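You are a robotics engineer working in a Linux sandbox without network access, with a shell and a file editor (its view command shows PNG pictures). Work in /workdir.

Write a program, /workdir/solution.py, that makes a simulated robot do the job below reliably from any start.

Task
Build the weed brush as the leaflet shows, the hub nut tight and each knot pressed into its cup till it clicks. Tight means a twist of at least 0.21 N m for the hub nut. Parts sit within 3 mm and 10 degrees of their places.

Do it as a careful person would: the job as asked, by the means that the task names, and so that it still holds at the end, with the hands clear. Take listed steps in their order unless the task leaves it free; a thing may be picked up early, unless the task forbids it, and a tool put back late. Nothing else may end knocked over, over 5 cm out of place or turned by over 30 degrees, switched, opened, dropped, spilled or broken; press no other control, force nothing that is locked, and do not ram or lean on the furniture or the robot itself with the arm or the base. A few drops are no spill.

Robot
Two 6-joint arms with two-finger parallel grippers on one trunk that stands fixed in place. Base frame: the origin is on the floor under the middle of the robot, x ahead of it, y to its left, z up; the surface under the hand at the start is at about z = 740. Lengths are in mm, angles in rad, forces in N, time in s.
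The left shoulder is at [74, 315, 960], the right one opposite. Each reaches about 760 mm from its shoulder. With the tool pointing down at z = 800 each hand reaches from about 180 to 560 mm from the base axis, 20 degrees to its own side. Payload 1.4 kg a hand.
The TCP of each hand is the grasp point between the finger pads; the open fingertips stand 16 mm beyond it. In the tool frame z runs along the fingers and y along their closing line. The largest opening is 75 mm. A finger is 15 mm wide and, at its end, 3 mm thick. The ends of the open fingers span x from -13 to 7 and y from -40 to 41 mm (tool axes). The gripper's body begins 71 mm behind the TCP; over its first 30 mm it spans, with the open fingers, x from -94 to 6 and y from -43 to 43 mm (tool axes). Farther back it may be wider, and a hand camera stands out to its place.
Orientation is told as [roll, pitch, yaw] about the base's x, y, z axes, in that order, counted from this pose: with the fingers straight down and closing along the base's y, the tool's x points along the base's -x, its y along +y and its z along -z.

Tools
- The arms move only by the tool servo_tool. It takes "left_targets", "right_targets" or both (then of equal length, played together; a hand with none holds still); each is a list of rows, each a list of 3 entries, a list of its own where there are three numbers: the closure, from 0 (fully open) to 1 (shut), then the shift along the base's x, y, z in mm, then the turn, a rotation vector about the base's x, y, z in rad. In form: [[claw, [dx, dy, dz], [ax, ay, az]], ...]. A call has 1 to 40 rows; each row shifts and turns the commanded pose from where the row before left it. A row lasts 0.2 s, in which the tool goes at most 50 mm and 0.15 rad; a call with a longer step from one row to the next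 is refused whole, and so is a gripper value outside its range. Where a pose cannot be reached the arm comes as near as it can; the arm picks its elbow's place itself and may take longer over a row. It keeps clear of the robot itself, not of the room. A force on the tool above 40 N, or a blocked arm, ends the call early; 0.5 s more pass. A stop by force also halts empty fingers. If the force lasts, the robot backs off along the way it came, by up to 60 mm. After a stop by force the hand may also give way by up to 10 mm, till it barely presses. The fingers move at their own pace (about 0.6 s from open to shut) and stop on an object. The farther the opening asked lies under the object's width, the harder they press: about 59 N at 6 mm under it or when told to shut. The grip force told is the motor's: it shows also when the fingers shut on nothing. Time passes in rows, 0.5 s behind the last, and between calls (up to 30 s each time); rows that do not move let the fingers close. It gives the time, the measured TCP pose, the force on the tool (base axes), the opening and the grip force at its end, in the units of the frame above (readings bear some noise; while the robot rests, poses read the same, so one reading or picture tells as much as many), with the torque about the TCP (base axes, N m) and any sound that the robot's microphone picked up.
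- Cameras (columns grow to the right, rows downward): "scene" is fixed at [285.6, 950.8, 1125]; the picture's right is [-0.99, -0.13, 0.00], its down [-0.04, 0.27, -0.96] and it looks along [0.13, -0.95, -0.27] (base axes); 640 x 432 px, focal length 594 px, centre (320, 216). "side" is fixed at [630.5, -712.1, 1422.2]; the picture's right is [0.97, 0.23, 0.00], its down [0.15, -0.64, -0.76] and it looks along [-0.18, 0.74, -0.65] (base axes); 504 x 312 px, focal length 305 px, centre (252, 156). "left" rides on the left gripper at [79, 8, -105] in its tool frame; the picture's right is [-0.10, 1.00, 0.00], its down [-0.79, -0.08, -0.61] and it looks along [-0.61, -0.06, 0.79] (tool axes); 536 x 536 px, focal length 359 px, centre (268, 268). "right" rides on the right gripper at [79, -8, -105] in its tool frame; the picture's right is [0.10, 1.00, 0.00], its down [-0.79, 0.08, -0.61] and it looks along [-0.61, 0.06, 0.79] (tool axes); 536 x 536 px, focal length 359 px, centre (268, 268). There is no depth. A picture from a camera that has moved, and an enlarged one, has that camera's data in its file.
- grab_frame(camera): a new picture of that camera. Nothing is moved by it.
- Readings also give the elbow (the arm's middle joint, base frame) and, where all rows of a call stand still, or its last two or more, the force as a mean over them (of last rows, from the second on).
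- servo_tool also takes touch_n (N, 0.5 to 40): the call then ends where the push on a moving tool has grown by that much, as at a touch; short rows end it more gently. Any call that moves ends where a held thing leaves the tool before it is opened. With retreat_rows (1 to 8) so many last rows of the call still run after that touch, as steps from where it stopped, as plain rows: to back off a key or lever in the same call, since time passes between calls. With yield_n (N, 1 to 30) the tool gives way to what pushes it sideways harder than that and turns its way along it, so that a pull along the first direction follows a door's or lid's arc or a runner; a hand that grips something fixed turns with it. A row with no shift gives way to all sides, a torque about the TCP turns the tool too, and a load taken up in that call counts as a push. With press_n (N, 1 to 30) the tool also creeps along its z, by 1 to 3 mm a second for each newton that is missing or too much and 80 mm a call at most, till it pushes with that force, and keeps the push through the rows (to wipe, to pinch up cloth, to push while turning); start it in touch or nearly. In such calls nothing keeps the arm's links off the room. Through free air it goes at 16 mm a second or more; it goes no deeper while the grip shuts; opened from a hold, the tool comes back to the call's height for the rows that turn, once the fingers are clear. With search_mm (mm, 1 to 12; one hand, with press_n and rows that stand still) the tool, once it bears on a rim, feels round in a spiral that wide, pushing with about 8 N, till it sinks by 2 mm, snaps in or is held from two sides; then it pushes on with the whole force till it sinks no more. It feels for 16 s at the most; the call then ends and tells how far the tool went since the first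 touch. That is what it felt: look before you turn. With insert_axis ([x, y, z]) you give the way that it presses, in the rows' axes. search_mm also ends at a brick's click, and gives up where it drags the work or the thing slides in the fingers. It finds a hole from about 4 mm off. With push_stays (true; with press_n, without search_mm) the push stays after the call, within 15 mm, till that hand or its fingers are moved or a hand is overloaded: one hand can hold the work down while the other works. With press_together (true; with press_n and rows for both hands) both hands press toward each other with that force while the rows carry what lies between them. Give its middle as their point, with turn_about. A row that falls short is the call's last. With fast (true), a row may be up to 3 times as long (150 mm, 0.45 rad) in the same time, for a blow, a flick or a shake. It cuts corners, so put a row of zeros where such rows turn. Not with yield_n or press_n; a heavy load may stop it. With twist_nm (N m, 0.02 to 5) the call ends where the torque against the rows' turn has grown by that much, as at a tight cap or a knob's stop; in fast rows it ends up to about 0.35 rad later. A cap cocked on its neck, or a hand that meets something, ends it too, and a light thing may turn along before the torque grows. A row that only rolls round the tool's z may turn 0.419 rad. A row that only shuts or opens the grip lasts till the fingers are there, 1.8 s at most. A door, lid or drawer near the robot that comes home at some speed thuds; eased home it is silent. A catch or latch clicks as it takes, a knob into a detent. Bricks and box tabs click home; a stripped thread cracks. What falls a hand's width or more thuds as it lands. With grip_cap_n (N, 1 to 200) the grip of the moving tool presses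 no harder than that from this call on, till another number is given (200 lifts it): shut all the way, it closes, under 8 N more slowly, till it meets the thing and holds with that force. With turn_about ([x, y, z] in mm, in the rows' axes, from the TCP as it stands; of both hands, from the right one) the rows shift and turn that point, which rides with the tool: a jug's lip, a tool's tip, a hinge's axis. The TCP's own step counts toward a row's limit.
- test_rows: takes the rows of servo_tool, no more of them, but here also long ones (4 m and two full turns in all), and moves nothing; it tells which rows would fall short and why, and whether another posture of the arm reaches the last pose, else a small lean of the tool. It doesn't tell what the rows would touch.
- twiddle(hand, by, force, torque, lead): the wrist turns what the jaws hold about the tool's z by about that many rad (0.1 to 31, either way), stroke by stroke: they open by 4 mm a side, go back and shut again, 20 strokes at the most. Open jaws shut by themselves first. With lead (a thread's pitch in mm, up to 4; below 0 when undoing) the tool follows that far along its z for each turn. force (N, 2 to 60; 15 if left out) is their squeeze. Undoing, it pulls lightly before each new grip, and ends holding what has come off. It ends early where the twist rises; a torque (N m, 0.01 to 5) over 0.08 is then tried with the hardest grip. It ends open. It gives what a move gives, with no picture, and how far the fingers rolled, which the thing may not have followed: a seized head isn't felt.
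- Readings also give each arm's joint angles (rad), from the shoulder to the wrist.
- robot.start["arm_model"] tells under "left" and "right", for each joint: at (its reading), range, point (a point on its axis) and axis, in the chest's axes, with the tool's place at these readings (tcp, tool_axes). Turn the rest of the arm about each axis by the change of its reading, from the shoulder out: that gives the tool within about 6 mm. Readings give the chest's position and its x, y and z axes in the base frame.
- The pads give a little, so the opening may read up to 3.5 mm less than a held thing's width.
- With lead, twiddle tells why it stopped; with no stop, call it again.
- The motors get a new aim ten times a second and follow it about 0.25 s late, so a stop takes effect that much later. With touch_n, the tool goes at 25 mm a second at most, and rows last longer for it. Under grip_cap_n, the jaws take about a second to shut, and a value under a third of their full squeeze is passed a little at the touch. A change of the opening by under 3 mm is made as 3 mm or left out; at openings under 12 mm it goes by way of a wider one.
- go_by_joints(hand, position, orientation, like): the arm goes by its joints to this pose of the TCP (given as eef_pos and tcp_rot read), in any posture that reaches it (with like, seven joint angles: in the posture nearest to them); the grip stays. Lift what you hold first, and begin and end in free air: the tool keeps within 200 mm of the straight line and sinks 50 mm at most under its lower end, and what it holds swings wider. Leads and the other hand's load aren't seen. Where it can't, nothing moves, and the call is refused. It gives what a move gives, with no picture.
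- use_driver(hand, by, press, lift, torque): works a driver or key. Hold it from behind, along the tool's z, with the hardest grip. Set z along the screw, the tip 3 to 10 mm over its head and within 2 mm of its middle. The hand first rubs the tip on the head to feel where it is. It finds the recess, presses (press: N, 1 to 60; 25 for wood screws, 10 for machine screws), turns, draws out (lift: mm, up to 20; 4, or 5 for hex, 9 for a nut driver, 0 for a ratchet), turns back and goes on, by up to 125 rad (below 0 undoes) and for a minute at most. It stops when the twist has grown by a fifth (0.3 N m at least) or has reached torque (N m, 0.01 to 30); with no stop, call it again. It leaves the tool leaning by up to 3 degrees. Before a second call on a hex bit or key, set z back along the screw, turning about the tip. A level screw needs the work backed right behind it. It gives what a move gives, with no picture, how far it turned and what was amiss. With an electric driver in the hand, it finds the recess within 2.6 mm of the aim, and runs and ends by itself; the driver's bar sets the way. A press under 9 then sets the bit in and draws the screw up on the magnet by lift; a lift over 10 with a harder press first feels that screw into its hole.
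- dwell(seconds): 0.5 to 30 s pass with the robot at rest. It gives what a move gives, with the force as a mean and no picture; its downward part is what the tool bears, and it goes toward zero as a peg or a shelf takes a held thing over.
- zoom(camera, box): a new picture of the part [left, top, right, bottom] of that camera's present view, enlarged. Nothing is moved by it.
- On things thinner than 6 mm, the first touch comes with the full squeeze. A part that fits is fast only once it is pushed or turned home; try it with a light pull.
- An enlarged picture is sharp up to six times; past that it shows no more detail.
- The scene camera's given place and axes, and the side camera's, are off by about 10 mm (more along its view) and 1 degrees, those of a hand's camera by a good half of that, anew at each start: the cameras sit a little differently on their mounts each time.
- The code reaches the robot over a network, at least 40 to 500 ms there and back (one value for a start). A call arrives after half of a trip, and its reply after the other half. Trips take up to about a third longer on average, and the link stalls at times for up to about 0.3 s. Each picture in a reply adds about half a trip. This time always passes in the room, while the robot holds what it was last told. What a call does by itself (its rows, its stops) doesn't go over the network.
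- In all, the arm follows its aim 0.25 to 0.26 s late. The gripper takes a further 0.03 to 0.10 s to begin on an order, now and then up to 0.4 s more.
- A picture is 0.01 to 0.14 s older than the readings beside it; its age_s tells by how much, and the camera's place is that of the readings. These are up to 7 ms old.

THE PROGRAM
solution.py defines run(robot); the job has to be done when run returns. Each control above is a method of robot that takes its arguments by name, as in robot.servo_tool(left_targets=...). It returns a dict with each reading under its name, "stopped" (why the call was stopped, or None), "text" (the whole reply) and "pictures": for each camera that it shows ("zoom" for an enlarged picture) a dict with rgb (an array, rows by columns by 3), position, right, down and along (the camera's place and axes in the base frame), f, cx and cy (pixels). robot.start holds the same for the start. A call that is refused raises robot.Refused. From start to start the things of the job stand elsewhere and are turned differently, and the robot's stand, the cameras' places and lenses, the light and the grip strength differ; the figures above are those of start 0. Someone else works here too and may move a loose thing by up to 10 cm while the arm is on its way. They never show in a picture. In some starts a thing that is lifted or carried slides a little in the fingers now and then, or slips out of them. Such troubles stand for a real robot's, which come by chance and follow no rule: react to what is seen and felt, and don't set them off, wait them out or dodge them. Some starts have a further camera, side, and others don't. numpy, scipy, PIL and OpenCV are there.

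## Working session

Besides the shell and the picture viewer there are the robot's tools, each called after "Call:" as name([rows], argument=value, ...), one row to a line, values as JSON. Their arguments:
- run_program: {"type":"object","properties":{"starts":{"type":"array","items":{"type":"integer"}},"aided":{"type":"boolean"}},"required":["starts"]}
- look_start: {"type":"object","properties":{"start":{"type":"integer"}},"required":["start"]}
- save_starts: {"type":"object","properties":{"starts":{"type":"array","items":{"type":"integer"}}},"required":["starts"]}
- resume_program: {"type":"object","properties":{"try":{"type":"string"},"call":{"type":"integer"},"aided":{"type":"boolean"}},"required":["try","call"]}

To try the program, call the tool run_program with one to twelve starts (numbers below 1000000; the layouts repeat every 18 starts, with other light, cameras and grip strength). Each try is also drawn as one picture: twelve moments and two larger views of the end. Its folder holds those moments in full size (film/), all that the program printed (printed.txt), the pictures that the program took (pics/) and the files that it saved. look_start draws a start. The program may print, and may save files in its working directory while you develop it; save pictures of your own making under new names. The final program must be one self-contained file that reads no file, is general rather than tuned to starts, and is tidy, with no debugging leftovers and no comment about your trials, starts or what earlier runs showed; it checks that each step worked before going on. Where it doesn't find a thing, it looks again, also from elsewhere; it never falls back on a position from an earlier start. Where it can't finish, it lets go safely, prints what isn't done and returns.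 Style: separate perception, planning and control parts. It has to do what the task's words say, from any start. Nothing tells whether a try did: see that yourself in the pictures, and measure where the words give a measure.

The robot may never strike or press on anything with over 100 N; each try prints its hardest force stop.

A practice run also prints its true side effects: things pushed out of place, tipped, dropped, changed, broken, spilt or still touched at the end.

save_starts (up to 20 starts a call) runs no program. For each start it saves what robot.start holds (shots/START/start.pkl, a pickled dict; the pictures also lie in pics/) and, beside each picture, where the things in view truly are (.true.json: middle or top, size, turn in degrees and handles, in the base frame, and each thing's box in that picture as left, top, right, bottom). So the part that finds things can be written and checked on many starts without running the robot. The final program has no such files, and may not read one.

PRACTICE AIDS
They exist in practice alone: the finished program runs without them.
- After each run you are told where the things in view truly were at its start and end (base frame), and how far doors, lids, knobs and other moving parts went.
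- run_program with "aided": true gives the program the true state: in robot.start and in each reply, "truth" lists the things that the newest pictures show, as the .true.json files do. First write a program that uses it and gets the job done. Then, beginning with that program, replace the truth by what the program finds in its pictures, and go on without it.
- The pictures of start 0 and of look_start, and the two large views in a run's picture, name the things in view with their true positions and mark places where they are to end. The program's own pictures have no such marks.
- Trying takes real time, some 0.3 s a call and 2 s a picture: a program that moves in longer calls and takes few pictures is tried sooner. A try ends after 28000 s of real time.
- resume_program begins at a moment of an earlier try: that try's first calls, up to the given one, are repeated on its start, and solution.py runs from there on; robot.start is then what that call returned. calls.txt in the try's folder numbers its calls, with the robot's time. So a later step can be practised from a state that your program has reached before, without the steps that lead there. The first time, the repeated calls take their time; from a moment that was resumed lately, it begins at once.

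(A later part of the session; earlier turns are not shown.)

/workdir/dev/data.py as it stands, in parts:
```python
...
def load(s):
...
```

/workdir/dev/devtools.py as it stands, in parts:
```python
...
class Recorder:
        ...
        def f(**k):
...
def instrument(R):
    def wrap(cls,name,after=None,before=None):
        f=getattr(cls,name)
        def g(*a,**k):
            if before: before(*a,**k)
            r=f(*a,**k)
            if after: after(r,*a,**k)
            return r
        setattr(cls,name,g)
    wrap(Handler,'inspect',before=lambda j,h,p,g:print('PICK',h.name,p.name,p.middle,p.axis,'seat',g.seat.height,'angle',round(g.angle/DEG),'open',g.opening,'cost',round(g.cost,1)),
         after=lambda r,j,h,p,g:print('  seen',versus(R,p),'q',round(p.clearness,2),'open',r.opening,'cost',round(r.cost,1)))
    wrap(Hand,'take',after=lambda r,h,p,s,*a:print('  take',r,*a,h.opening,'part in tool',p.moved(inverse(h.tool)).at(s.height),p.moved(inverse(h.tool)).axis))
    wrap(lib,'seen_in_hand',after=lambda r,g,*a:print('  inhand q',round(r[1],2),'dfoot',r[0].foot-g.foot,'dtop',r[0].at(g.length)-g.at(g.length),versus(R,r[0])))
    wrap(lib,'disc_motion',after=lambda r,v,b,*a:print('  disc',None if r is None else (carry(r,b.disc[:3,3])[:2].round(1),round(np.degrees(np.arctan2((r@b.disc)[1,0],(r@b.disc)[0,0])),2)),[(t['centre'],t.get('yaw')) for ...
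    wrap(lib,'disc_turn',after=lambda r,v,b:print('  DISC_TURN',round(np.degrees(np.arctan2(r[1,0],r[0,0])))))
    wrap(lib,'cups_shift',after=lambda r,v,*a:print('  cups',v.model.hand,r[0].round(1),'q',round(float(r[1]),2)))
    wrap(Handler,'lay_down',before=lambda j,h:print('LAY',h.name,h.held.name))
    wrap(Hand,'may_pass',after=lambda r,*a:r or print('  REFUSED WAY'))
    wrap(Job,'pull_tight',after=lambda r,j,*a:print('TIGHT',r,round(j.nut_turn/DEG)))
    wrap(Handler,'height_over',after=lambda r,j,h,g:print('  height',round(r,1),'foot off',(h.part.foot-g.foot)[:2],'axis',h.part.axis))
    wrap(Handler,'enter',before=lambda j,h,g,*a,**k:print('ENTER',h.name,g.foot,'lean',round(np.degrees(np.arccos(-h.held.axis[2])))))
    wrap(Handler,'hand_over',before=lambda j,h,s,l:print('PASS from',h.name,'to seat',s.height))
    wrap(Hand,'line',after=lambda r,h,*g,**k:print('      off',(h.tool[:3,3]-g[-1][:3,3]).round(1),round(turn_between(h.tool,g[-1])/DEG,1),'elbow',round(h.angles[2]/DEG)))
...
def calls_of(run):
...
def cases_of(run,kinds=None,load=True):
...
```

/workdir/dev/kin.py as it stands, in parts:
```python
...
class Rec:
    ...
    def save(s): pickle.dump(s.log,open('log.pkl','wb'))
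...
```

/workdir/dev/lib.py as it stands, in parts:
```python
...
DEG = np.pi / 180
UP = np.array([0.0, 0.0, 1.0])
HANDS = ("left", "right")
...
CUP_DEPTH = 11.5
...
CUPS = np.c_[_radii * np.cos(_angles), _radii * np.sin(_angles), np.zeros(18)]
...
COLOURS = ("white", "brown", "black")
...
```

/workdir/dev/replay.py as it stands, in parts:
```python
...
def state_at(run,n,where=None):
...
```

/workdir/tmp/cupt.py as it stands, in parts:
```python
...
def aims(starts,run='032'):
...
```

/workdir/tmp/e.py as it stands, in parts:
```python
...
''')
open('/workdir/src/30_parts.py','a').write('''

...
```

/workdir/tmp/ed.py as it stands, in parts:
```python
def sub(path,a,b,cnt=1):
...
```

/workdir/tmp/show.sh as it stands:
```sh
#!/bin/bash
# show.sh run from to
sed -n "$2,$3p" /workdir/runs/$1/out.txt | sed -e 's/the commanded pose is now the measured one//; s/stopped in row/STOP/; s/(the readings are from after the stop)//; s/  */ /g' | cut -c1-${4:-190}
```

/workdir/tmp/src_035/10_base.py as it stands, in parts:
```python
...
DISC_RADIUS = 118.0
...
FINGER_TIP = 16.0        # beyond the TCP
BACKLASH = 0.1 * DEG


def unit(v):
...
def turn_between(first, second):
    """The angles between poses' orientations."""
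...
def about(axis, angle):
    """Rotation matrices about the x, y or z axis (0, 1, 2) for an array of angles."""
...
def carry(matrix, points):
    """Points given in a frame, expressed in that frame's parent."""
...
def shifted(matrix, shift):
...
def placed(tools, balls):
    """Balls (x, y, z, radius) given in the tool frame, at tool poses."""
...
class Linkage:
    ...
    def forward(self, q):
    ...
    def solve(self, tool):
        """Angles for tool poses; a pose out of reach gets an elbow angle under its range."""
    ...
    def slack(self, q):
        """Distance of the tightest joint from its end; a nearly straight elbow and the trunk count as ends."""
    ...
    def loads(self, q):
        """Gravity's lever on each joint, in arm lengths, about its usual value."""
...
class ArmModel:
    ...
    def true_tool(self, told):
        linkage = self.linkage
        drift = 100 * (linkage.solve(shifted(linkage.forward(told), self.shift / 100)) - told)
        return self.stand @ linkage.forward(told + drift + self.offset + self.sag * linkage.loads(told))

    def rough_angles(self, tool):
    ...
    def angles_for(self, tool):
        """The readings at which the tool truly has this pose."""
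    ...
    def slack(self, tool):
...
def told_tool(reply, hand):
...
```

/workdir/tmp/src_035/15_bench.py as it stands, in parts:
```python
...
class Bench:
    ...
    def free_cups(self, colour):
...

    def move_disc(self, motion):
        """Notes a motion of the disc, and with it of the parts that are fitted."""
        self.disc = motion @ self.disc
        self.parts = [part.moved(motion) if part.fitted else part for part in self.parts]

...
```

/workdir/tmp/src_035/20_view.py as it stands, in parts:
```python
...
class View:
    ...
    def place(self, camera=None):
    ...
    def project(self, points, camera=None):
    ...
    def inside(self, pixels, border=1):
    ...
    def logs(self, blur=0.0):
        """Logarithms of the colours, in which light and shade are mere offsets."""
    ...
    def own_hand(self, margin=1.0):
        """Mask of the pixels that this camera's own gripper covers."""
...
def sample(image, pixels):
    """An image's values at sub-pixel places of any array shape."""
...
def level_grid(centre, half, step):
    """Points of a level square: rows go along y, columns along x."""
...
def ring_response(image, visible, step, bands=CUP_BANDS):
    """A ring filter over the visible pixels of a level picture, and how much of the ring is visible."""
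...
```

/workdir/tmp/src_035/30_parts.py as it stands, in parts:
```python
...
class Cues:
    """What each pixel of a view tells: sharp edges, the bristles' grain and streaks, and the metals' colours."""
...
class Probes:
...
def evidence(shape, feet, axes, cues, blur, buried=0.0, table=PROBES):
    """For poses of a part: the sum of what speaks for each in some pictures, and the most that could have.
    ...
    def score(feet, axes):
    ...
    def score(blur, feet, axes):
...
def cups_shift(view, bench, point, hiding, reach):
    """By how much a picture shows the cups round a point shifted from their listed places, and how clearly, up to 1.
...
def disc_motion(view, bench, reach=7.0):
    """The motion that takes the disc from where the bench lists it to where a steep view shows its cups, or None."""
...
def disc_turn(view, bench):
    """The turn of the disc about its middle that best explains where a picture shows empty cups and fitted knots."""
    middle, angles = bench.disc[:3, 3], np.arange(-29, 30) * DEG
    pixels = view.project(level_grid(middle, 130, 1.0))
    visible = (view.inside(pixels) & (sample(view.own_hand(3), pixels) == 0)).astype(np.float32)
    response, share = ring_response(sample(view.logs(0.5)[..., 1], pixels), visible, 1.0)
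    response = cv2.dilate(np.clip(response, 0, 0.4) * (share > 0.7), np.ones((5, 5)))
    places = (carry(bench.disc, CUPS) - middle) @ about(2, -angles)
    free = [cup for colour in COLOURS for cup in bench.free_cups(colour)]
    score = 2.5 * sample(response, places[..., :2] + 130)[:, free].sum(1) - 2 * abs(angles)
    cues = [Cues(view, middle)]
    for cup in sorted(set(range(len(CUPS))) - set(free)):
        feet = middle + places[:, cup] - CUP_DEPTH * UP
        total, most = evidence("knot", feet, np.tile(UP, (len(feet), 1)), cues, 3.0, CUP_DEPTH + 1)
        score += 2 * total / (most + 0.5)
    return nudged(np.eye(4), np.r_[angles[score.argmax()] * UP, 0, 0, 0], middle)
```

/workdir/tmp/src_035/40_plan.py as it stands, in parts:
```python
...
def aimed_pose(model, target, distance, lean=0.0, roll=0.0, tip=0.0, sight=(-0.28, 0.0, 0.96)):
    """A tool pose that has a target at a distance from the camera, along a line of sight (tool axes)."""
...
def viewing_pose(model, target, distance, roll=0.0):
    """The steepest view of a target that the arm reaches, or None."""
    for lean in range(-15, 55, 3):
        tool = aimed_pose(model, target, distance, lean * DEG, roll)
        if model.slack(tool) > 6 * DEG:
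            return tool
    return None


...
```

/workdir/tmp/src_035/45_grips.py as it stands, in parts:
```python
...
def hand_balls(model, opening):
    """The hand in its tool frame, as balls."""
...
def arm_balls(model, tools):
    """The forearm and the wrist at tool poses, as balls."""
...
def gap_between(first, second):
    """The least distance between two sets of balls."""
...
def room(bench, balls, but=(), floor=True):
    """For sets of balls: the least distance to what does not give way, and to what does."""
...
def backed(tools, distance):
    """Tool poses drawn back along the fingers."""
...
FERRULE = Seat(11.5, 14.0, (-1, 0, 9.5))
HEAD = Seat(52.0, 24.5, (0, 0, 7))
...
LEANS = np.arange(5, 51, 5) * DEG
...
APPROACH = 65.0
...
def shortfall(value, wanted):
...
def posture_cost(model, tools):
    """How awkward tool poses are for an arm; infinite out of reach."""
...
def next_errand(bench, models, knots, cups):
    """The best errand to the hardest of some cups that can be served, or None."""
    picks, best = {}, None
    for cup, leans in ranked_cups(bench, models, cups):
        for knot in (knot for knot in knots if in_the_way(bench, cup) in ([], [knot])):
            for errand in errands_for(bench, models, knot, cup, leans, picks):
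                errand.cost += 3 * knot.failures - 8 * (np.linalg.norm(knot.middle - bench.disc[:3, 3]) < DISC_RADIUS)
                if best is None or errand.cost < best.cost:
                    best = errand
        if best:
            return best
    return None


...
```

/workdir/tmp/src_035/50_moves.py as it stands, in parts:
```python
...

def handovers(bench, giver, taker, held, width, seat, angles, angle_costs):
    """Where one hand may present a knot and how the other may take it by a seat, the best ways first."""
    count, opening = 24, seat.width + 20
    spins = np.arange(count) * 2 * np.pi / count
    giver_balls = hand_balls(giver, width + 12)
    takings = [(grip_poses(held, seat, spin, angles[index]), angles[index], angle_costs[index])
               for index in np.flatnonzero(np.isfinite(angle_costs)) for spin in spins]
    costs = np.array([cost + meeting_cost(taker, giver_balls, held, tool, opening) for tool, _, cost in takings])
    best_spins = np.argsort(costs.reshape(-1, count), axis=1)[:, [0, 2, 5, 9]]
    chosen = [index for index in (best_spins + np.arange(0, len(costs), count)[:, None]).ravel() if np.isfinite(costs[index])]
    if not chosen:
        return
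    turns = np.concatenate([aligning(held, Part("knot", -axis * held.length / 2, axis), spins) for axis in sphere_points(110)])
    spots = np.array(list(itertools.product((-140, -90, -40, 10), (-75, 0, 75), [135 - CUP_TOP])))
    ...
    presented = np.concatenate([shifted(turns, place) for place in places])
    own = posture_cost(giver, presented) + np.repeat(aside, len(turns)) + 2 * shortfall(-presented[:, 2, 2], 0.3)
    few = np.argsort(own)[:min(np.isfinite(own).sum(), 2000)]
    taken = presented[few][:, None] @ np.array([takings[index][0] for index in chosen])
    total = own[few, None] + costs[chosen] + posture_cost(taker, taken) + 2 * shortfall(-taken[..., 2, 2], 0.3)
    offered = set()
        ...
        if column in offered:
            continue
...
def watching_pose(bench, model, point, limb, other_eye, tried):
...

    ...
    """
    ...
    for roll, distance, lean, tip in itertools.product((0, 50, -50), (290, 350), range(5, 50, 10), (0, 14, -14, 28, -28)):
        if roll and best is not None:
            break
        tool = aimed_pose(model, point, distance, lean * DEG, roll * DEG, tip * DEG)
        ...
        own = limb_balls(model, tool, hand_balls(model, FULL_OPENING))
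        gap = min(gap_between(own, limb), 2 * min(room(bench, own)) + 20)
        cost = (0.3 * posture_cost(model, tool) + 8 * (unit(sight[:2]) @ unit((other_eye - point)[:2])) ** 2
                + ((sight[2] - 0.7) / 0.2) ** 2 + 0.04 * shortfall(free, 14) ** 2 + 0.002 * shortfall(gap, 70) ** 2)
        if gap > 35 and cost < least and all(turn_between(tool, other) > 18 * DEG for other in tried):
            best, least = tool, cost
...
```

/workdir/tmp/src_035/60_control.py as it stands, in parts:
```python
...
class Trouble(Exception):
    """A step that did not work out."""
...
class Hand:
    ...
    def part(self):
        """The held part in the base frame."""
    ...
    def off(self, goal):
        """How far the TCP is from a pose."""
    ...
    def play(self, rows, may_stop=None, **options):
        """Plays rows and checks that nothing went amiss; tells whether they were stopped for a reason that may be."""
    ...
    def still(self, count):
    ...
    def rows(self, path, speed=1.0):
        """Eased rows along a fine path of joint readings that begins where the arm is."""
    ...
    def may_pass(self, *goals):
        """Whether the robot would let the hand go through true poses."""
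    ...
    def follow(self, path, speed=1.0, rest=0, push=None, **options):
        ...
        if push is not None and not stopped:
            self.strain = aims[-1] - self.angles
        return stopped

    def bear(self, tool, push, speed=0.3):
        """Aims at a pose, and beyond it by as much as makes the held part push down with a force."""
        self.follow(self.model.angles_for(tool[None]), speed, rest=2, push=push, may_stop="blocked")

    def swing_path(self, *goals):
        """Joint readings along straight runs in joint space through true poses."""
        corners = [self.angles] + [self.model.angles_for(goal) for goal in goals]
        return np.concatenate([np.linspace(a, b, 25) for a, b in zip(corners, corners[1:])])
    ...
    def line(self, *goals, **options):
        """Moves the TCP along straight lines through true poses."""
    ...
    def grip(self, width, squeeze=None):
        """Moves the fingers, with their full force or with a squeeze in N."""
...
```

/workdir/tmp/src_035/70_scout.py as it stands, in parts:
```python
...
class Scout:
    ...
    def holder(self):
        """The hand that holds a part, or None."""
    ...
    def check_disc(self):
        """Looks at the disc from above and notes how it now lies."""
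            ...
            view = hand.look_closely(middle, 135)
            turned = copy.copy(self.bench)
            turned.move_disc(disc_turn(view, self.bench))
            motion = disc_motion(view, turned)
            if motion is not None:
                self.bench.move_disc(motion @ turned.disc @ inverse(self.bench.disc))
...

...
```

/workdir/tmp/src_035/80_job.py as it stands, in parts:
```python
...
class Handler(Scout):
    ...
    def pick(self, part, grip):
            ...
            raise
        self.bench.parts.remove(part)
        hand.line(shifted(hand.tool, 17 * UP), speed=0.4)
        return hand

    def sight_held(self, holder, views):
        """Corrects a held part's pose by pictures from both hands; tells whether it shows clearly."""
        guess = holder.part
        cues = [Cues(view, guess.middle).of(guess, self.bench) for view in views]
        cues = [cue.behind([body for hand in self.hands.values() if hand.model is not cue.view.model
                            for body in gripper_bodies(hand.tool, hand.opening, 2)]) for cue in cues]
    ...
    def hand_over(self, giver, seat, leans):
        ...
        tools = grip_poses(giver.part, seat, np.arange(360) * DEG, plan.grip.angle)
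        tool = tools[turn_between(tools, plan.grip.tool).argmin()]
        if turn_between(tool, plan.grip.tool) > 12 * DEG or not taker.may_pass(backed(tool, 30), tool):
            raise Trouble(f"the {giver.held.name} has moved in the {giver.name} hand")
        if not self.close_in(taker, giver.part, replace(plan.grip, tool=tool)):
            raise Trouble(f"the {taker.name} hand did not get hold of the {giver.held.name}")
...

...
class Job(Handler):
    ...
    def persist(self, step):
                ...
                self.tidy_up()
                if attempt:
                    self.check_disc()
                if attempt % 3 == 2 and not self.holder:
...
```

```bash
cd /workdir && tmp/show.sh 035_start232 1386 1626 200 | grep -E '!!!|disc|DISC' | cut -c1-70 | tr '\n' ';' ; echo; grep -h -A1 DISC_TURN runs/03[35]_start*/out.txt | grep DISC_TURN | sort | uniq -c | sort -rn | head -20; cat dev/replay.py | head -40
```

```text
!!! the black knot slipped out of the right hand ['persist', 'fit_knot; DISC_TURN 0; disc None []; DISC_TURN -1; disc (array([549.3, -47. ]), 42.55) [];!!! no loose black knot is to be seen ['<module>', 'run', 'whole', 'go; DISC_TURN 1; disc None []; DISC_TURN 1; disc (array([550.2, -46.7]), 43.05) [];!!! no loose black knot is to be seen ['<module>', 'run', 'whole', 'go; DISC_TURN 0; disc None []; DISC_TURN 0; disc (array([550. , -46.6]), 43.11) [];!!! no loose black knot is to be seen ['<module>', 'run', 'whole', 'go; DISC_TURN -17; disc (array([550.1, -41.6]), 25.35) [];!!! no hand can bring a black knot to a cup ['_run_code', '<module>', ;
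     63   DISC_TURN 0
      5   DISC_TURN 1
      5   DISC_TURN -1
      3   DISC_TURN 2
      2   DISC_TURN 4
      2   DISC_TURN 3
      2   DISC_TURN 17
      2   DISC_TURN -18
      2   DISC_TURN -17
      1   DISC_TURN 6
      1   DISC_TURN 5
      1   DISC_TURN 12
      1   DISC_TURN 11
      1   DISC_TURN -6
      1   DISC_TURN -20
      1   DISC_TURN -2
      1   DISC_TURN -14
      1   DISC_TURN -13
      1   DISC_TURN -12
"offline replay of a recorded try: replay(run, job_number, until) runs the code on the recorded replies"
from devtools import *
import re
class Done(Exception): pass
def pics_of(run,C=None):
    C=C or calls_of(run)
    files=sorted([f for f in glob.glob(f'/workdir/runs/{run}/pics/*.png') if not os.path.basename(f).startswith('000')],key=lambda f:int(os.path.basename(f).split('_')[0]))
    nums=[c[0] for c in C if c[1] in('zoom','grab_frame')]
    return dict(zip(nums,files))
class Replay:
    class Refused(Exception): pass
    def __init__(s,run,n,until=1e9):
        s.C={c[0]:c for c in calls_of(run)}; s.pics=pics_of(run,list(s.C.values())); s.n=n; s.until=until; s.truth=None; s.t=0
        s.text={}; last=0; s.refused=set()
        for l in open(f'/workdir/runs/{run}/out.txt'):
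            m=re.match(r'\s+#(\d+) ',l)
            if m: last=int(m[1]); s.text[last]=l
            elif 'REFUSED WAY' in l: last+=1; s.refused.add(last)
    def __getattr__(s,name):
        if name.startswith('__'): raise AttributeError
        def f(**k):
            s.n+=1
            if s.n>s.until: raise Done()
            n,nm,kk,r=s.C[s.n]; r=dict(r)
            assert nm==name,(s.n,nm,name)
            r.setdefault('text','short' if n in s.refused else s.text.get(n,''))
            if r.get('truth'): s.truth=r['truth']['things'] if isinstance(r['truth'],dict) else r['truth']
            if n in s.pics: r['pictures']={('zoom' if nm=='zoom' else k['camera']):load_pic(s.pics[n])}
            return r
        return f
def job_at(run,n,until=1e9):
    "the saved job at or before call n, with a replaying robot"
    nums=[int(f.split('_')[-1][:-4]) for f in glob.glob(f'/workdir/runs/{run}/job_*.pkl')]
    k=max(x for x in nums if x<=n); job=pickle.load(open(f'/workdir/runs/{run}/job_{k}.pkl','rb')); job.rig.robot=Replay(run,k,until)
    return job
def state_at(run,n,where=None):
    "replays up to and including call n; gives the job and the frames' locals at the next call (or at the first Trouble after n)"
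    job=job_at(run,n-1,n); R=job.rig.robot; out={}
    init=Trouble.__init__
    def spy(self,*a):
```

```bash
cd /workdir && cat > tmp/dt.py <<'E'
import sys; sys.path.insert(0,'dev')
from devtools import *
from draw import *
def curves(view,bench):
    middle, angles = bench.disc[:3, 3], np.arange(-29, 30) * DEG
    pixels = view.project(level_grid(middle, 130, 1.0))
    visible = (view.inside(pixels) & (sample(view.own_hand(3), pixels) == 0)).astype(np.float32)
    response, share = ring_response(sample(view.logs(0.5)[..., 1], pixels), visible, 1.0)
    response = cv2.dilate(np.clip(response, 0, 0.4) * (share > 0.7), np.ones((5, 5)))
    places = (carry(bench.disc, CUPS) - middle) @ about(2, -angles)
    free = [cup for colour in COLOURS for cup in bench.free_cups(colour)]
    a = 2.5 * sample(response, places[..., :2] + 130)[:, free].sum(1)
    cues = [Cues(view, middle)]; b=0*a; m=0
    for cup in sorted(set(range(len(CUPS))) - set(free)):
        feet = middle + places[:, cup] - CUP_DEPTH * UP
        total, most = evidence("knot", feet, np.tile(UP, (len(feet), 1)), cues, 3.0, CUP_DEPTH + 1)
        b += 2 * total / (most + 0.5); m+=most[29]/(most[29]+.5)
    return a,b,len(free),m,cues[0].scale
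if __name__=='__main__':
    ims=[]
    for c in cases_of('035_start232',['disc']):
        if 845<c['n']<1076:
            a,b,n,m,sc=curves(c['view'],c['bench']); s=a+b-2*abs(np.arange(-29,30)*DEG)
            print(c['n'],c['view'].model.hand,n,round(m,1),round(sc,2),'best',s.argmax()-29,'\n  ',b[2::3].round(1))
            if c['n'] in (850,852) or c['n']>1020: ims.append(cv2.resize(c['view'].rgb,(420,420),interpolation=cv2.INTER_AREA))
    from PIL import Image
    Image.fromarray(np.concatenate(ims[:3],1)).save('tmp/a.png')
E
./py tmp/dt.py
```

```text
850 left 1 14.9 2.0 best -1 
   [ -4.8  -9.1 -12.6 -14.4 -13.9 -12.2  -6.3   0.6   8.2  10.5   5.5  -1.9  -8.7 -14.  -16.8 -16.7 -14.1  -8.7  -3.8]
852 left 1 14.7 2.0 best 0 
   [ -6.4 -11.1 -14.2 -16.3 -16.2 -12.7  -6.3   1.1   8.5  11.4   6.   -2.   -8.5 -14.1 -17.2 -16.6 -13.6  -9.9  -4.9]
864 left 1 14.9 2.0 best 0 
   [ -6.4 -10.5 -13.9 -15.8 -15.5 -12.2  -6.5   0.1   7.2   9.9   5.8  -1.3  -8.2 -13.4 -16.3 -16.4 -14.2 -11.   -6.7]
867 right 1 13.2 2.0 best -1 
   [ -7.6 -11.2 -14.  -15.9 -16.3 -12.2  -5.8   1.2   7.2   8.3   3.3  -2.9  -8.7 -13.7 -16.9 -15.6 -12.3  -8.6  -5. ]
946 left 1 14.9 2.0 best 1 
   [ -4.9  -9.6 -13.6 -16.1 -16.4 -14.2  -9.1  -2.2   5.5  11.9   9.7   1.9  -5.9 -12.1 -15.7 -16.9 -15.5 -12.2  -8. ]
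949 right 1 14.0 2.0 best 1 
   [ -4.7  -9.5 -13.6 -16.6 -17.  -14.3  -8.7  -1.9   5.2  10.4   7.6   0.2  -7.1 -13.3 -16.4 -16.6 -14.2 -10.8  -6.6]
988 left 1 14.9 2.0 best 0 
   [ -3.9  -8.7 -12.4 -14.6 -15.9 -13.2  -7.8  -0.8   6.7  11.5   8.    0.2  -6.9 -12.4 -15.4 -16.  -14.1 -10.4  -4.6]
991 right 1 14.0 2.0 best 0 
   [ -5.4 -10.1 -14.7 -17.  -16.9 -13.8  -7.8  -1.1   6.4  11.    7.   -0.5  -8.2 -13.6 -16.5 -16.4 -13.9 -10.5  -6.1]
1032 left 1 14.2 2.0 best -17 
   [-17.9 -17.3 -17.1 -16.6 -16.9 -18.5 -19.8 -20.9 -20.9 -19.6 -18.2 -17.2 -17.2 -17.8 -18.8 -19.4 -19.  -19.6 -19.6]
1073 left 1 15.0 2.0 best 17 
   [-16.6 -16.2 -13.5  -9.   -5.   -5.1  -7.9 -11.7 -14.9 -16.3 -15.9 -12.6  -7.   -0.4   4.9   5.1   2.   -3.2  -8.7]
```

View /workdir/tmp/a.png

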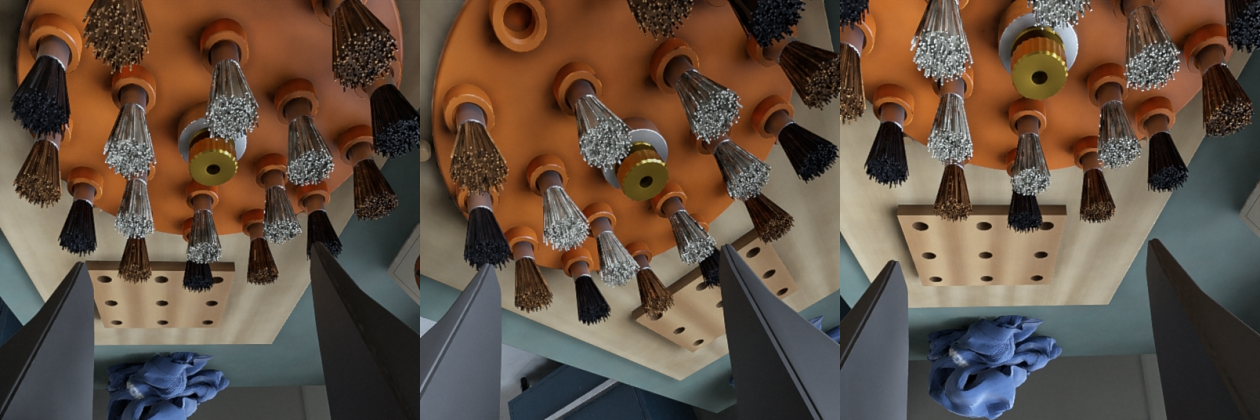

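```bash
cd /workdir && grep -n -E '#(1028|1029|1030|1031|1032|1033|987|849) ' runs/035_start232/out.txt | cut -c1-200; cat > tmp/e2.py <<'E'
import sys; sys.path.insert(0,'dev')
from devtools import *
for c in cases_of('035_start232',['disc']):
    if c['n'] in (850,988,1032):
        v=c['view']; print(c['n'],v.camera[:3,3],v.camera[:3,2],np.degrees(v.angles) if hasattr(v,'angles') else vars(v).keys(), c['bench'].disc[:3,3],v.size,v.focal,v.centre)
E
./py tmp/e2.py; sed -n 1,75p src/20_view.py
```

```text
1375:    #849 t=1627.9  l[16] p=[490.1, -1.8, 918.1] F=[-3.1, 1.8, -1.2] Mz=0.01 w=74.9   
1532:    #987 t=1872.2  l[18] p=[490.3, -8.2, 920.7] F=[1.9, -0.4, 1.8] Mz=-0.01 w=74.9   
1577:    #1028 t=1933.1  r[8] p=[557.5, -44.7, 890.2] F=[0.0, 0.7, -0.4] Mz=0.0 w=74.9   
1578:    #1029 zoom right
1579:    #1030 t=1936.9  r[15] p=[272.9, -404.2, 978.4] F=[0.1, 0.2, -0.2] Mz=0.04 w=74.9   
1582:    #1031 t=1950.2  l[18] p=[490.3, -4.3, 911.3] F=[-2.0, 1.1, -0.8] Mz=-0.04 w=74.9   
1583:    #1032 zoom left
1586:    #1033 t=1954.0  l[14] p=[277.4, 389.8, 987.9] F=[-0.3, -1.1, -0.9] Mz=-0.02 w=74.9   
850 [403.4   60.72 981.79] [ 0.68 -0.56 -0.47] [-34.63  55.55  36.99  67.59   0.82  -0.88] [547.6  -45.96 771.  ] [536 536] 509.1 [259.  379.5]
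988 [402.35  57.65 983.28] [ 0.67 -0.57 -0.47] [-35.14  58.74  30.23  71.29   1.13  -0.36] [550.23 -46.7  771.  ] [536 536] 513.1 [243.9 382.6]
1032 [359.97  92.66 955.63] [ 0.66 -0.56 -0.5 ] [-34.78  65.2   19.01  78.09   1.17  -0.14] [549.97 -46.58 771.  ] [536 536] 561.0 [240.2 382.4]

# ======================================================================================
# Perception: pictures, calibration on the fingers and the disc, and the parts
# ======================================================================================

class View:
    """A hand camera's picture, placed in the base frame through the arm's model."""

    def __init__(self, picture, model, opening):
        self.rgb = picture["rgb"]
        self.focal = picture["f"]
        self.centre = np.array([picture["cx"], picture["cy"]]) - 0.5
        self.size = np.array(self.rgb.shape[1::-1])
        self.model, self.opening = model, opening
        self.angles = model.angles_at(told_camera(picture) @ inverse(model.told_mount))
        self.place()

    def place(self, camera=None):
        self.camera = self.model.true_tool(self.angles) @ self.model.mount if camera is None else camera
        self.tool = self.camera @ inverse(self.model.mount)
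        self.eye = self.camera[:3, 3]

    def project(self, points, camera=None):
        camera = self.camera if camera is None else camera
        local = (np.asarray(points, float) - camera[:3, 3]) @ camera[:3, :3]
        return local[..., :2] / np.maximum(local[..., 2:], 1.0) * self.focal + self.centre

    def rays(self, pixels):
        flat = (np.asarray(pixels, float) - self.centre) / self.focal
        return unit(np.concatenate([flat, np.ones(flat.shape[:-1] + (1,))], -1) @ self.camera[:3, :3].T)

    def scale_at(self, point):
        """Pixels per mm at a point."""
        return self.focal / max((point - self.eye) @ self.camera[:3, 2], 1.0)

    def inside(self, pixels, border=1):
        return ((pixels > border) & (pixels < self.size - 1 - border)).all(-1)

    def logs(self, blur=0.0):
        """Logarithms of the colours, in which light and shade are mere offsets."""
        image = np.log(self.rgb.astype(np.float32) + 15)
        return cv2.GaussianBlur(image, (0, 0), blur) if blur else image

    def cover(self, bodies):
        """Mask of the pixels that convex bodies, each given by its corners, cover."""
        mask = np.zeros(self.rgb.shape[:2], np.uint8)
        for corners in bodies:
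            if ((corners - self.eye) @ self.camera[:3, 2]).min() > 5:
                outline = cv2.convexHull(np.clip(self.project(corners), -3e4, 3e4).astype(np.int32))
                cv2.fillConvexPoly(mask, outline, 1)
        return mask

    def own_hand(self, margin=1.0):
        """Mask of the pixels that this camera's own gripper covers."""
        return self.cover(gripper_bodies(self.tool, self.opening, margin))


def gripper_bodies(tool, opening, margin):
    """A gripper's body and fingers, each by its corners."""
    bodies = [np.array([[x, y, z] for x in (-96, 8) for y in (-50, 50) for z in (-66, -100)], float)]
    for sign, piece in itertools.product((1, -1), FINGER_PIECES):
        grown = piece + margin * np.sign(piece - piece.mean(0))
        bodies.append((grown + [0, opening / 2, 0]) * [1, sign, 1])
    return [carry(tool, body) for body in bodies]


def sample(image, pixels):
    """An image's values at sub-pixel places of any array shape."""
    flat = np.asarray(pixels, np.float32).reshape(-1, 2)
    count = len(flat)
    flat = np.resize(flat, (-(-count // 1024), 1024, 2)) if count > 1024 else flat[None]
    values = cv2.remap(image, flat[..., 0], flat[..., 1], cv2.INTER_LINEAR, borderMode=cv2.BORDER_REPLICATE)
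    return values.reshape((-1,) + image.shape[2:])[:count].reshape(np.shape(pixels)[:-1] + image.shape[2:])
```

```bash
cd /workdir && cat > tmp/e2.py <<'E'
import sys; sys.path.insert(0,'dev'); sys.path.insert(0,'tmp')
from devtools import *
from dt import curves
def variants(m,told):
    L=m.linkage
    drift=100*(L.solve(shifted(L.forward(told),m.shift/100))-told)
    rest=m.offset+m.sag*L.loads(told)
    yield 'linear',m.stand@L.forward(told+drift+rest)
    yield 'exact',m.stand@L.forward(L.solve(shifted(L.forward(told),m.shift))+rest)
    yield 'cart',m.stand@shifted(L.forward(told+rest),m.shift)
    for lim in (3,6,10):
        yield f'lim{lim}',m.stand@L.forward(told+drift/max(1,abs(drift).max()/(lim*DEG))+rest)
    print('   drift',np.degrees(drift),'shift',m.shift,'offset',np.degrees(m.offset))
for c in cases_of('035_start232',['disc']):
    if c['n'] in (850,988,1032):
        v=c['view']; print(c['n'],np.degrees(v.angles))
        for name,T in variants(v.model,v.angles):
            v.place(T@v.model.mount); a,b,*_=curves(v,c['bench']); s,q=cups_shift(v,c['bench'],c['bench'].disc[:3,3],[],12)
            print('  ',name,v.eye,'best',b.argmax()-29,b.max().round(1),s,round(q,2))
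E
./py tmp/e2.py; grep -n "shift" src/20_view.py
```

```text
850 [-34.63  55.55  36.99  67.59   0.82  -0.88]
   linear [403.4   60.72 981.79] best -1 10.6 [ 0.17 -5.01  0.88] 0.25
   exact [406.15  58.2  983.55] best 0 5.3 [ 3.33 -7.3   1.93] 0.25
   cart [406.32  58.71 983.35] best 0 5.3 [ 3.62 -6.52  1.87] 0.26
   lim3 [422.25  60.67 981.49] best -19 -9.3 [ 6.96 -6.81  2.53] 0.14
   lim6 [417.6   60.37 981.79] best 3 -7.9 [10.24 -0.61  2.21] 0.2
   lim10 [411.03  60.32 981.95] best 2 -0.9 [ 3.77 -1.18  1.01] 0.19
   drift [-1.52 -7.96 14.35 -6.41 -0.52 -1.43] shift [-20.29  -2.48   2.66] offset [ 0.38  0.72 -0.11 -4.68  0.27  1.57]
988 [-35.14  58.74  30.23  71.29   1.13  -0.36]
   linear [402.35  57.65 983.28] best 0 11.5 [-2.27  2.32 -0.91] 0.21
   exact [407.78  53.11 986.52] best 0 8.0 [ 1.81 -6.11  1.34] 0.23
   cart [407.94  53.63 986.3 ] best 0 8.1 [ 2.18 -5.4   1.32] 0.24
   lim3 [425.07  55.76 984.31] best -20 -8.6 [ 6.52 -4.5   2.  ] 0.18
   lim6 [421.61  55.61 984.48] best 7 -7.3 [10.69 -1.99  2.47] 0.22
   lim10 [416.62  55.73 984.47] best 3 -3.8 [ 8.68 -1.81  2.1 ] 0.23
   drift [ -1.53 -10.68  19.93  -9.28  -0.52  -1.44] shift [-20.29  -2.48   2.66] offset [ 0.38  0.72 -0.11 -4.68  0.27  1.57]
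1032 [-34.78  65.2   19.01  78.09   1.17  -0.14]
   linear [359.97  92.66 955.63] best -17 -16.4 [-1.9  -2.32 -0.07] 0.09
   exact [410.87  54.92 982.03] best -3 -15.0 [-9.11  2.55 -2.41] 0.11
   cart [410.99  55.45 981.8 ] best -2 -14.9 [-8.72  3.3  -2.45] 0.1
   lim3 [430.21  57.86 979.57] best 2 -14.0 [ 1.25 -3.37  0.8 ] 0.15
   lim6 [428.82  57.97 979.51] best 0 -14.4 [ 0.35 -3.2   0.6 ] 0.14
   lim10 [426.56  58.41 979.23] best 1 -14.8 [-3.19 -3.45 -0.05] 0.15
   drift [ -1.5  -30.4   60.36 -29.99  -0.46  -1.43] shift [-20.29  -2.48   2.66] offset [ 0.38  0.72 -0.11 -4.68  0.27  1.57]
145:    shifts = np.array(list(itertools.product(sideways, sideways, np.arange(-26, 27, 2.0)))) @ told[:3, :3].T
148:                             for part in np.array_split(shifts, 20)])
149:    step = np.r_[np.zeros(3), shifts[scores.argmax()]]
259:    """For each rack hole, how well one shows at each shift within reach of its expected place."""
281:        view.place(shifted(view.camera, [reach - column, reach - row, 0]))
309:            shift = np.array([parabola_peak(response[row], column), parabola_peak(response[:, column], row), span])
311:            pixels.append(view.project(centre + (shift - span) * step))
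369:            model.shift = values[18:21] - astray[:3, 3]
```

```bash
cd /workdir && cat > tmp/e3.py <<'E'
import sys; sys.path.insert(0,'dev')
from devtools import *
import re
G=[];EL=[]
for d in sorted(glob.glob('runs/03[35]_start*')):
    run=os.path.basename(d); C=calls_of(run)
    job=pickle.load(open(sorted(glob.glob(d+'/job_*.pkl'),key=lambda f:int(f.split('_')[-1][:-4]))[0],'rb'))
    meet={int(m[1]) for l in open(d+'/out.txt') for m in [re.match(r'\s+#(\d+) .*other arm',l)] if m}
    gs=[];el=[]
    for n,name,k,r in C:
        if name!='servo_tool': continue
        A={h:job.models[h].linkage.solve(told_tool(r,h)) for h in HANDS}
        for h in HANDS:
            if h+'_targets' in k and A[h][2]<32*DEG: el.append((n,round(A[h][2]/DEG)))
        if min(a[2] for a in A.values())<25*DEG: continue
        T={h:job.models[h].true_tool(A[h]) for h in HANDS}
        if np.linalg.norm(T['left'][:3,3]-T['right'][:3,3])>330: continue
        B={h:hand_balls(job.models[h],r[h+'_grip_width']) for h in HANDS}
        Tt={h:told_tool(r,h) for h in HANDS}
        arm={h:arm_balls(job.models[h],T[h]) for h in HANDS}; own={h:placed(T[h],B[h]) for h in HANDS}
        g=[gap_between(own['left'],own['right']),gap_between(arm['left'],own['right']),gap_between(own['left'],arm['right']),gap_between(arm['left'],arm['right'])]
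        far=np.linalg.norm(T['left'][:3,3]-T['right'][:3,3])
        if n in meet: print(run,n,'MEET',np.round(g),round(far))
        elif far>120: G.append(g)
    print(run,'straight',el)
G=np.array(G); print(len(G),np.percentile(G,[0,0.2,1,3,10,30],axis=0))
E
./py tmp/e3.py; grep -A8 'take True False 21.8 part in tool \[-0.4' runs/035_start232/out.txt | cut -c1-150 | tail -9 | head -4; grep -A3 'take True False 23.0 part in tool \[0.31' runs/035_start232/out.txt | cut -c1-150
```

```text
033_start101 straight [(161, 19), (212, 23), (261, 31), (266, 25), (310, 24), (311, 29), (321, 24), (322, 31), (341, 23), (372, 24), (378, 24), (379, 31), (423, 22), (424, 27)]
033_start102 straight []
033_start103 straight []
033_start104 straight []
033_start105 744 MEET [ 19.  57. 111. 171.] 54
033_start105 straight []
033_start106 straight [(82, 24), (824, 28), (825, 28), (826, 27)]
033_start107 straight []
033_start95 straight [(122, 29)]
033_start97 straight [(124, 28)]
033_start98 straight [(774, 30)]
035_start108 straight []
035_start109 579 MEET [ 81.  37. 165. 109.] 190
035_start109 591 MEET [ 82.  42. 165. 113.] 188
035_start109 667 MEET [ 80.  40. 170. 120.] 194
035_start109 straight []
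035_start110 straight []
035_start111 straight [(683, 30)]
035_start112 straight []
035_start114 straight []
035_start117 straight []
035_start118 straight []
035_start119 88 MEET [ 27.  40. 174.  88.] 201
035_start119 94 MEET [ 45.  31. 197.  89.] 215
035_start119 straight []
035_start232 straight [(781, 28), (782, 30), (783, 31), (784, 31), (785, 31), (842, 20), (843, 25), (845, 31), (846, 31), (847, 14), (987, 31), (1031, 20), (1110, 28), (1124, 29), (1136, 27)]
3428 [[ 39.12  34.15  25.34  75.81]
 [ 45.93  38.94  40.61  85.68]
 [ 52.11  46.81  50.81 110.26]
 [ 57.49  55.25  58.59 122.27]
 [ 64.48  62.86  66.3  135.95]
 [ 74.78  78.42  81.58 150.42]]
  take True False 21.8 part in tool [-0.4  -0.22  6.63] [-0.5  -0.   -0.87]
    #1084 t=2045.2  l[3] p=[514.1, -0.9, 809.6] F=[1.5, -0.6, -6.4] Mz=0.03 w=21.8   
      off [ -3.1   2.1 -16.4] 1.2 elbow 59
ENTER left [480.79  27.18 759.5 ] lean 30
  take True False 23.0 part in tool [0.31 0.43 6.23] [-0.5   0.   -0.86]
    #1191 t=2266.2  r[3] p=[496.1, 52.2, 826.2] F=[3.2, 4.3, -6.0] Mz=-0.05 w=23.0   
      off [ -0.6  -0.2 -14.2] 0.4 elbow 88
ENTER right [480.79  27.18 759.5 ] lean 30
```

```bash
cd /workdir && cat > tmp/e4.py <<'E'
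import sys; sys.path.insert(0,'dev')
from replay import *
import io,contextlib
with contextlib.redirect_stdout(io.StringIO()): job,L=state_at('035_start232',835,'hand_over')
print(L.keys() if isinstance(L,dict) else L)
pickle.dump((job.bench,job.models,job.holder.held,job.holder.opening,L['leans'] if 'leans' in L else L['hand_over']['leans']),open('tmp/ho232.pkl','wb'))
E
sed -n 40,60p dev/replay.py; ./py tmp/e4.py 2>&1 | tail -5
```

```text
    def spy(self,*a):
        init(self,*a)
        if R.n>=n: grab(sys._getframe(1)); raise Done()
    def grab(f):
        while f: out.setdefault(f.f_code.co_name,dict(f.f_locals)); f=f.f_back
    Trouble.__init__=spy; so=sys.stdout; sys.stdout=open(os.devnull,'w')
    try:
        steps=job.steps()
        for k in range(job.step,len(steps)): job.persist(steps[k][1])
    except Done:
        if not out:
            tb=sys.exc_info()[2]
            while tb.tb_next: tb=tb.tb_next
            grab(tb.tb_frame)
    finally: Trouble.__init__=init; sys.stdout=so
    return job,out
dict_keys(['f', 'servo', 'play', 'follow', 'move', 'reach', 'hand_over', 'fit_knot', 'persist', 'state_at', '<module>'])
```

```bash
cd /workdir && cat > tmp/e5.py <<'E'
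import sys; sys.path.insert(0,'dev')
from devtools import *
bench,models,held,w,leans=pickle.load(open('tmp/ho232.pkl','rb')); t=time.time()
for p in itertools.islice(handovers(bench,models['right'],models['left'],held,w,HEAD,LEANS,leans),7):
    el=lambda m,T:[round(m.angles_for(x)[2]/DEG) for x in (T,backed(T,65))]
    print(round(p.grip.cost,1),round(p.grip.angle/DEG),p.giver[:3,3].round(),'giver',el(models['right'],p.giver),'taker',el(models['left'],p.grip.tool),p.grip.tool[:3,2])
print(time.time()-t,leans)
E
./py tmp/e5.py
cat > tmp/p.py <<'E'
import sys; sys.path.insert(0,'tmp')
from ed import *
# a nearly straight elbow
sub('src/10_base.py','''BACKLASH = 0.1 * DEG
''','''BACKLASH = 0.1 * DEG
STRETCHED = 30 * DEG     # the elbow angle under which the readings no longer tell where the hand is
''')
sub('src/10_base.py','''        linkage = self.linkage
        drift = 100 * (linkage.solve(shifted(linkage.forward(told), self.shift / 100)) - told)
''','''        linkage = self.linkage
        bent = told + np.maximum(STRETCHED - told[..., 2:3], 0) * np.eye(6)[2]
        drift = 100 * (linkage.solve(shifted(linkage.forward(bent), self.shift / 100)) - bent)
''')
sub('src/60_control.py','''            self.strain = aims[-1] - self.angles
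        return stopped
''','''            self.strain = aims[-1] - self.angles
        if push is None and self.angles[2] < STRETCHED:
            self.draw_in()
        return stopped

    def draw_in(self):
        """Bends the elbow of a stretched arm a little."""
        step = (STRETCHED + 9 * DEG - self.angles[2]) * np.array([0, -0.5, 1, -0.5, 0, 0])
        self.play(self.rows(np.linspace(self.angles, self.angles + step, 12), 0.6) + self.still(4))
''')
sub('src/40_plan.py','''    """The steepest view of a target that the arm reaches, or None."""
    for lean in range(-15, 55, 3):
        tool = aimed_pose(model, target, distance, lean * DEG, roll)
        if model.slack(tool) > 6 * DEG:
            return tool
''','''    """The steepest view of a target that the arm reaches, if it can be without stretching; or None."""
    for elbow, lean in itertools.product((42, 0), range(-15, 55, 3)):
        tool = aimed_pose(model, target, distance, lean * DEG, roll)
        if model.slack(tool) > 6 * DEG and model.rough_angles(tool)[2] > elbow * DEG:
            return tool
''')
# handovers
sub('src/50_moves.py','''    own = posture_cost(giver, presented) + np.repeat(aside, len(turns)) + 2 * shortfall(-presented[:, 2, 2], 0.3)
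''','''    own = reaching_cost(giver, presented) + np.repeat(aside, len(turns))
''')
sub('src/50_moves.py','''costs[chosen] + posture_cost(taker, taken) + 2 * shortfall(-taken[..., 2, 2], 0.3)''','''costs[chosen] + reaching_cost(taker, taken)''')
sub('src/50_moves.py','''def handovers(bench''','''def reaching_cost(model, tools):
    """How awkward it is for an arm to bring its hand to poses in the air, along the fingers."""
    return np.maximum(posture_cost(model, tools), posture_cost(model, backed(tools, APPROACH))) + 2 * shortfall(-tools[..., 2, 2], 0.3)


def handovers(bench''')
sub('src/80_job.py','''        tool = tools[turn_between(tools, plan.grip.tool).argmin()]
        if turn_between(tool, plan.grip.tool) > 12 * DEG or not taker.may_pass(backed(tool, 30), tool):
''','''        tool = tools[turn_between(tools, plan.grip.tool).argmin()]
        if (turn_between(tool, plan.grip.tool) > 12 * DEG or not np.isfinite(reaching_cost(taker.model, tool))
                or not taker.may_pass(backed(tool, 30), tool)):
''')
# watcher
sub('src/50_moves.py','''        if roll and best is not None:
            break''','''        if roll and least < 9:
            break''')
sub('src/50_moves.py','''        gap = min(gap_between(own, limb), 2 * min(room(bench, own)) + 20)
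''','''        gap = min(gap_between(own, np.r_[limb, limb - [0, 0, 25, 0]]), 2 * min(room(bench, own)) + 30)
''')
sub('src/50_moves.py','''+ 0.04 * shortfall(free, 14) ** 2 + 0.002 * shortfall(gap, 70) ** 2)''','''+ 0.04 * shortfall(free, 14) ** 2
                + 0.002 * shortfall(gap, 70) ** 2 + 0.04 * shortfall(gap, 54) ** 2)''')
# the disc check
sub('src/80_job.py','''                if attempt:
                    self.check_disc()''','''                if attempt and not (self.holder and self.holder.seat is FERRULE):
                    self.check_disc()''')
# a knot that is fast
sub('src/80_job.py','''        self.bench.parts.remove(part)
        hand.line(shifted(hand.tool, 17 * UP), speed=0.4)
        return hand
''','''        self.bench.parts.remove(part)
        lifted = shifted(hand.tool, 17 * UP)
        hand.line(lifted, speed=0.4)
        if part.shape == "knot" and self.bench.over_disc(part) and part.axis[2] > 0.9 and hand.off(lifted) > 12:
            hand.held.fitted = True
            hand.line(shifted(lifted, -17 * UP), speed=0.4)
            raise Trouble(f"the {part.name} is fast in its cup")
        return hand
''')
sub('src/15_bench.py','''    def move_disc(self, motion):''','''    def over_disc(self, part):
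        return np.linalg.norm((part.middle - self.disc[:3, 3])[:2]) < DISC_RADIUS

    def move_disc(self, motion):''')
sub('src/45_grips.py','''8 * (np.linalg.norm(knot.middle - bench.disc[:3, 3]) < DISC_RADIUS)''','''8 * bench.over_disc(knot)''')
sub('src/30_parts.py','''    """The turn of the disc about its middle that best explains where a picture shows empty cups and fitted knots."""''','''    """The turn of the disc that best explains where a picture shows empty cups and fitted knots, and how well it does."""''')
sub('src/30_parts.py','''np.r_[angles[score.argmax()] * UP, 0, 0, 0], middle)''','''np.r_[angles[score.argmax()] * UP, 0, 0, 0], middle), score.max()''')
sub('src/70_scout.py','''            turned = copy.copy(self.bench)
            turned.move_disc(disc_turn(view, self.bench))
            motion = disc_motion(view, turned)
''','''            turning, score = disc_turn(view, self.bench)
            turned = copy.copy(self.bench)
            turned.move_disc(turning)
            motion = disc_motion(view, turned) if score > 2 else None
''')
sub('dev/devtools.py',"round(np.degrees(np.arctan2(r[1,0],r[0,0])))))","round(np.degrees(np.arctan2(r[0][1,0],r[0][0,0]))),round(r[1],1)))")
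E
python3 tmp/p.py && python3 build.py && ./py tmp/e5.py
cat > tmp/e6.py <<'E'
import sys; sys.path.insert(0,'dev')
from devtools import *
for d in sorted(glob.glob('runs/03[35]_start*')):
    out=[]
    for c in cases_of(os.path.basename(d),['disc']):
        T,s=disc_turn(c['view'],c['bench']); out.append(f"{sum(len(c['bench'].free_cups(k)) for k in COLOURS)}:{np.degrees(np.arctan2(T[1,0],T[0,0])):.0f}/{s:.1f}")
    print(d[5:],*out)
E
./py tmp/e6.py
```

```text
2.0 35 [481.  -6. 881.] giver [132, 147] taker [59, 58] [ 0.11 -0.68 -0.73]
2.1 40 [481.  -6. 881.] giver [132, 147] taker [68, 68] [ 0.19 -0.64 -0.75]
2.1 30 [451. -45. 884.] giver [137, 147] taker [54, 45] [-0.04 -0.64 -0.77]
2.1 45 [483.  -8. 883.] giver [130, 144] taker [74, 77] [ 0.26 -0.6  -0.76]
2.1 30 [494. -14. 881.] giver [135, 149] taker [109, 118] [ 0.5  -0.68 -0.54]
2.2 35 [486. -10. 888.] giver [127, 140] taker [73, 72] [ 0.1  -0.75 -0.66]
2.2 25 [494. -14. 881.] giver [135, 149] taker [106, 114] [ 0.44 -0.73 -0.52]
0.6363058090209961 [4.8   inf 0.78 0.04 0.16 0.36 0.64 1.   1.44 1.96]
2.1 35 [481.  -6. 881.] giver [132, 147] taker [59, 58] [ 0.11 -0.68 -0.73]
2.2 40 [481.  -6. 881.] giver [132, 147] taker [68, 68] [ 0.19 -0.64 -0.75]
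2.2 45 [483.  -8. 883.] giver [130, 144] taker [74, 77] [ 0.26 -0.6  -0.76]
2.2 35 [486. -10. 888.] giver [127, 140] taker [73, 72] [ 0.1  -0.75 -0.66]
2.3 30 [481.  -6. 881.] giver [132, 147] taker [60, 58] [ 0.08 -0.79 -0.61]
2.3 40 [486. -10. 888.] giver [127, 140] taker [77, 77] [ 0.15 -0.69 -0.7 ]
2.3 30 [489. -11. 890.] giver [119, 129] taker [69, 66] [ 0.05 -0.8  -0.6 ]
0.6263637542724609 [4.8   inf 0.78 0.04 0.16 0.36 0.64 1.   1.44 1.96]
033_start101 18:0/15.0 18:0/15.0 18:0/15.0 18:0/15.0 18:2/15.0 18:0/15.0 18:0/15.0 18:0/15.0 18:0/15.0 18:0/15.0 18:0/15.0 18:0/15.0 18:0/15.0 18:0/15.0
033_start102 18:0/15.0 18:0/15.0 18:0/15.0 16:-1/13.6 15:0/13.4 10:0/11.0 2:0/12.9
033_start103 18:1/15.0
033_start104 18:0/15.0
033_start105 18:0/13.4 1:0/11.7 1:0/11.9
033_start106 18:6/4.5 18:-6/14.7 18:0/15.0 17:-1/14.0 11:0/11.0 10:0/12.4 2:0/13.0 2:0/13.1 2:0/12.9 2:0/12.9 2:0/12.7 2:0/12.9 2:0/12.8 2:0/12.8 2:0/13.1 2:0/12.5 2:0/12.9
033_start107 18:0/14.0
033_start95 18:0/15.0 8:0/10.3
033_start97 18:0/15.0
033_start98 18:-1/15.0 6:0/12.2
035_start108 18:0/15.0 2:0/13.1
035_start109 18:0/14.0 5:2/9.2 5:0/10.8
035_start110 18:0/14.0 14:0/12.8
035_start111 18:2/14.9 7:0/13.6
035_start112 18:3/14.5
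035_start114 18:0/15.0 18:0/15.0
035_start117 18:0/15.0 13:0/13.8
035_start118 18:0/15.0 6:1/12.8
035_start119 18:-2/14.0 18:0/14.0 18:0/15.0
035_start232 18:0/15.0 18:0/15.0 18:0/15.0 1:-1/10.6 1:0/12.4 1:0/9.9 1:-1/9.7 1:1/12.2 1:1/11.5 1:0/11.5 1:0/12.0 1:-17/-16.7 1:17/4.9 1:17/4.0 1:1/-23.2 1:-12/-22.6 1:-18/-22.6 1:5/-20.6 1:11/-21.3 1:-13/-22.6 1:-17/-22.8 1:4/-21.5 1:-20/-21.7 1:4/-22.2 1:-18/-22.4 1:3/-20.3 1:12/-21.3 1:-14/-22.2
```

```bash
cd /workdir && sed -i 's/motion = disc_motion(view, turned) if score > 2 else None/motion = disc_motion(view, turned) if score > 7 else None/' src/70_scout.py && python3 build.py && cp dev/lib.py tmp/lib_new.py && cp tmp/lib_035.py dev/lib.py && cat > tmp/e4.py <<'E'
import sys; sys.path.insert(0,'dev')
from replay import *
job,L=state_at('035_start232',841,'hand_over')
h=L['hand_over']; m=h['taker'].model; plan=h['plan']; tool=h['tool']
print('now',np.degrees(h['taker'].angles),'turn',turn_between(tool,plan.grip.tool)/DEG,tool[:3,3]-plan.grip.tool[:3,3],plan.grip.angle/DEG)
for T in (plan.grip.tool,tool):
    for d in (65,45,28,0): print(d,np.degrees(m.angles_for(backed(T,d))),np.degrees(m.rough_angles(backed(T,d)))[2].round(),m.slack(backed(T,d))/DEG)
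E
./py tmp/e4.py; cp tmp/lib_new.py dev/lib.py
```

```text
now [-10.61  48.14  58.15  60.75  40.12 -50.31] turn 4.538710653693293 [ 9.99 -4.75  5.26] 35.0
65 [-10.29  48.92  57.57  61.08  40.81 -50.06] 59.0 27.515333212401778
45 [-11.8   50.19  58.71  57.42  40.37 -51.96] 60.0 28.857964024130602
28 [-13.06  51.5   59.25  54.55  39.98 -53.53] 60.0 29.36598828247994
0 [-15.1   54.1   59.28  50.32  39.3  -56.02] 60.0 29.414409927269848
65 [-11.96  69.01  12.57  87.35  38.21 -47.09] 35.0 4.2512618905807535
45 [-13.05  67.52  21.11  80.79  37.94 -48.43] 38.0 7.2615525484694174
28 [-14.11  66.37  26.89  75.36  37.67 -49.72] 40.0 8.941251232735274
0 [-15.92  67.43  30.04  69.8   37.17 -51.92] 41.0 10.317406432359599
```

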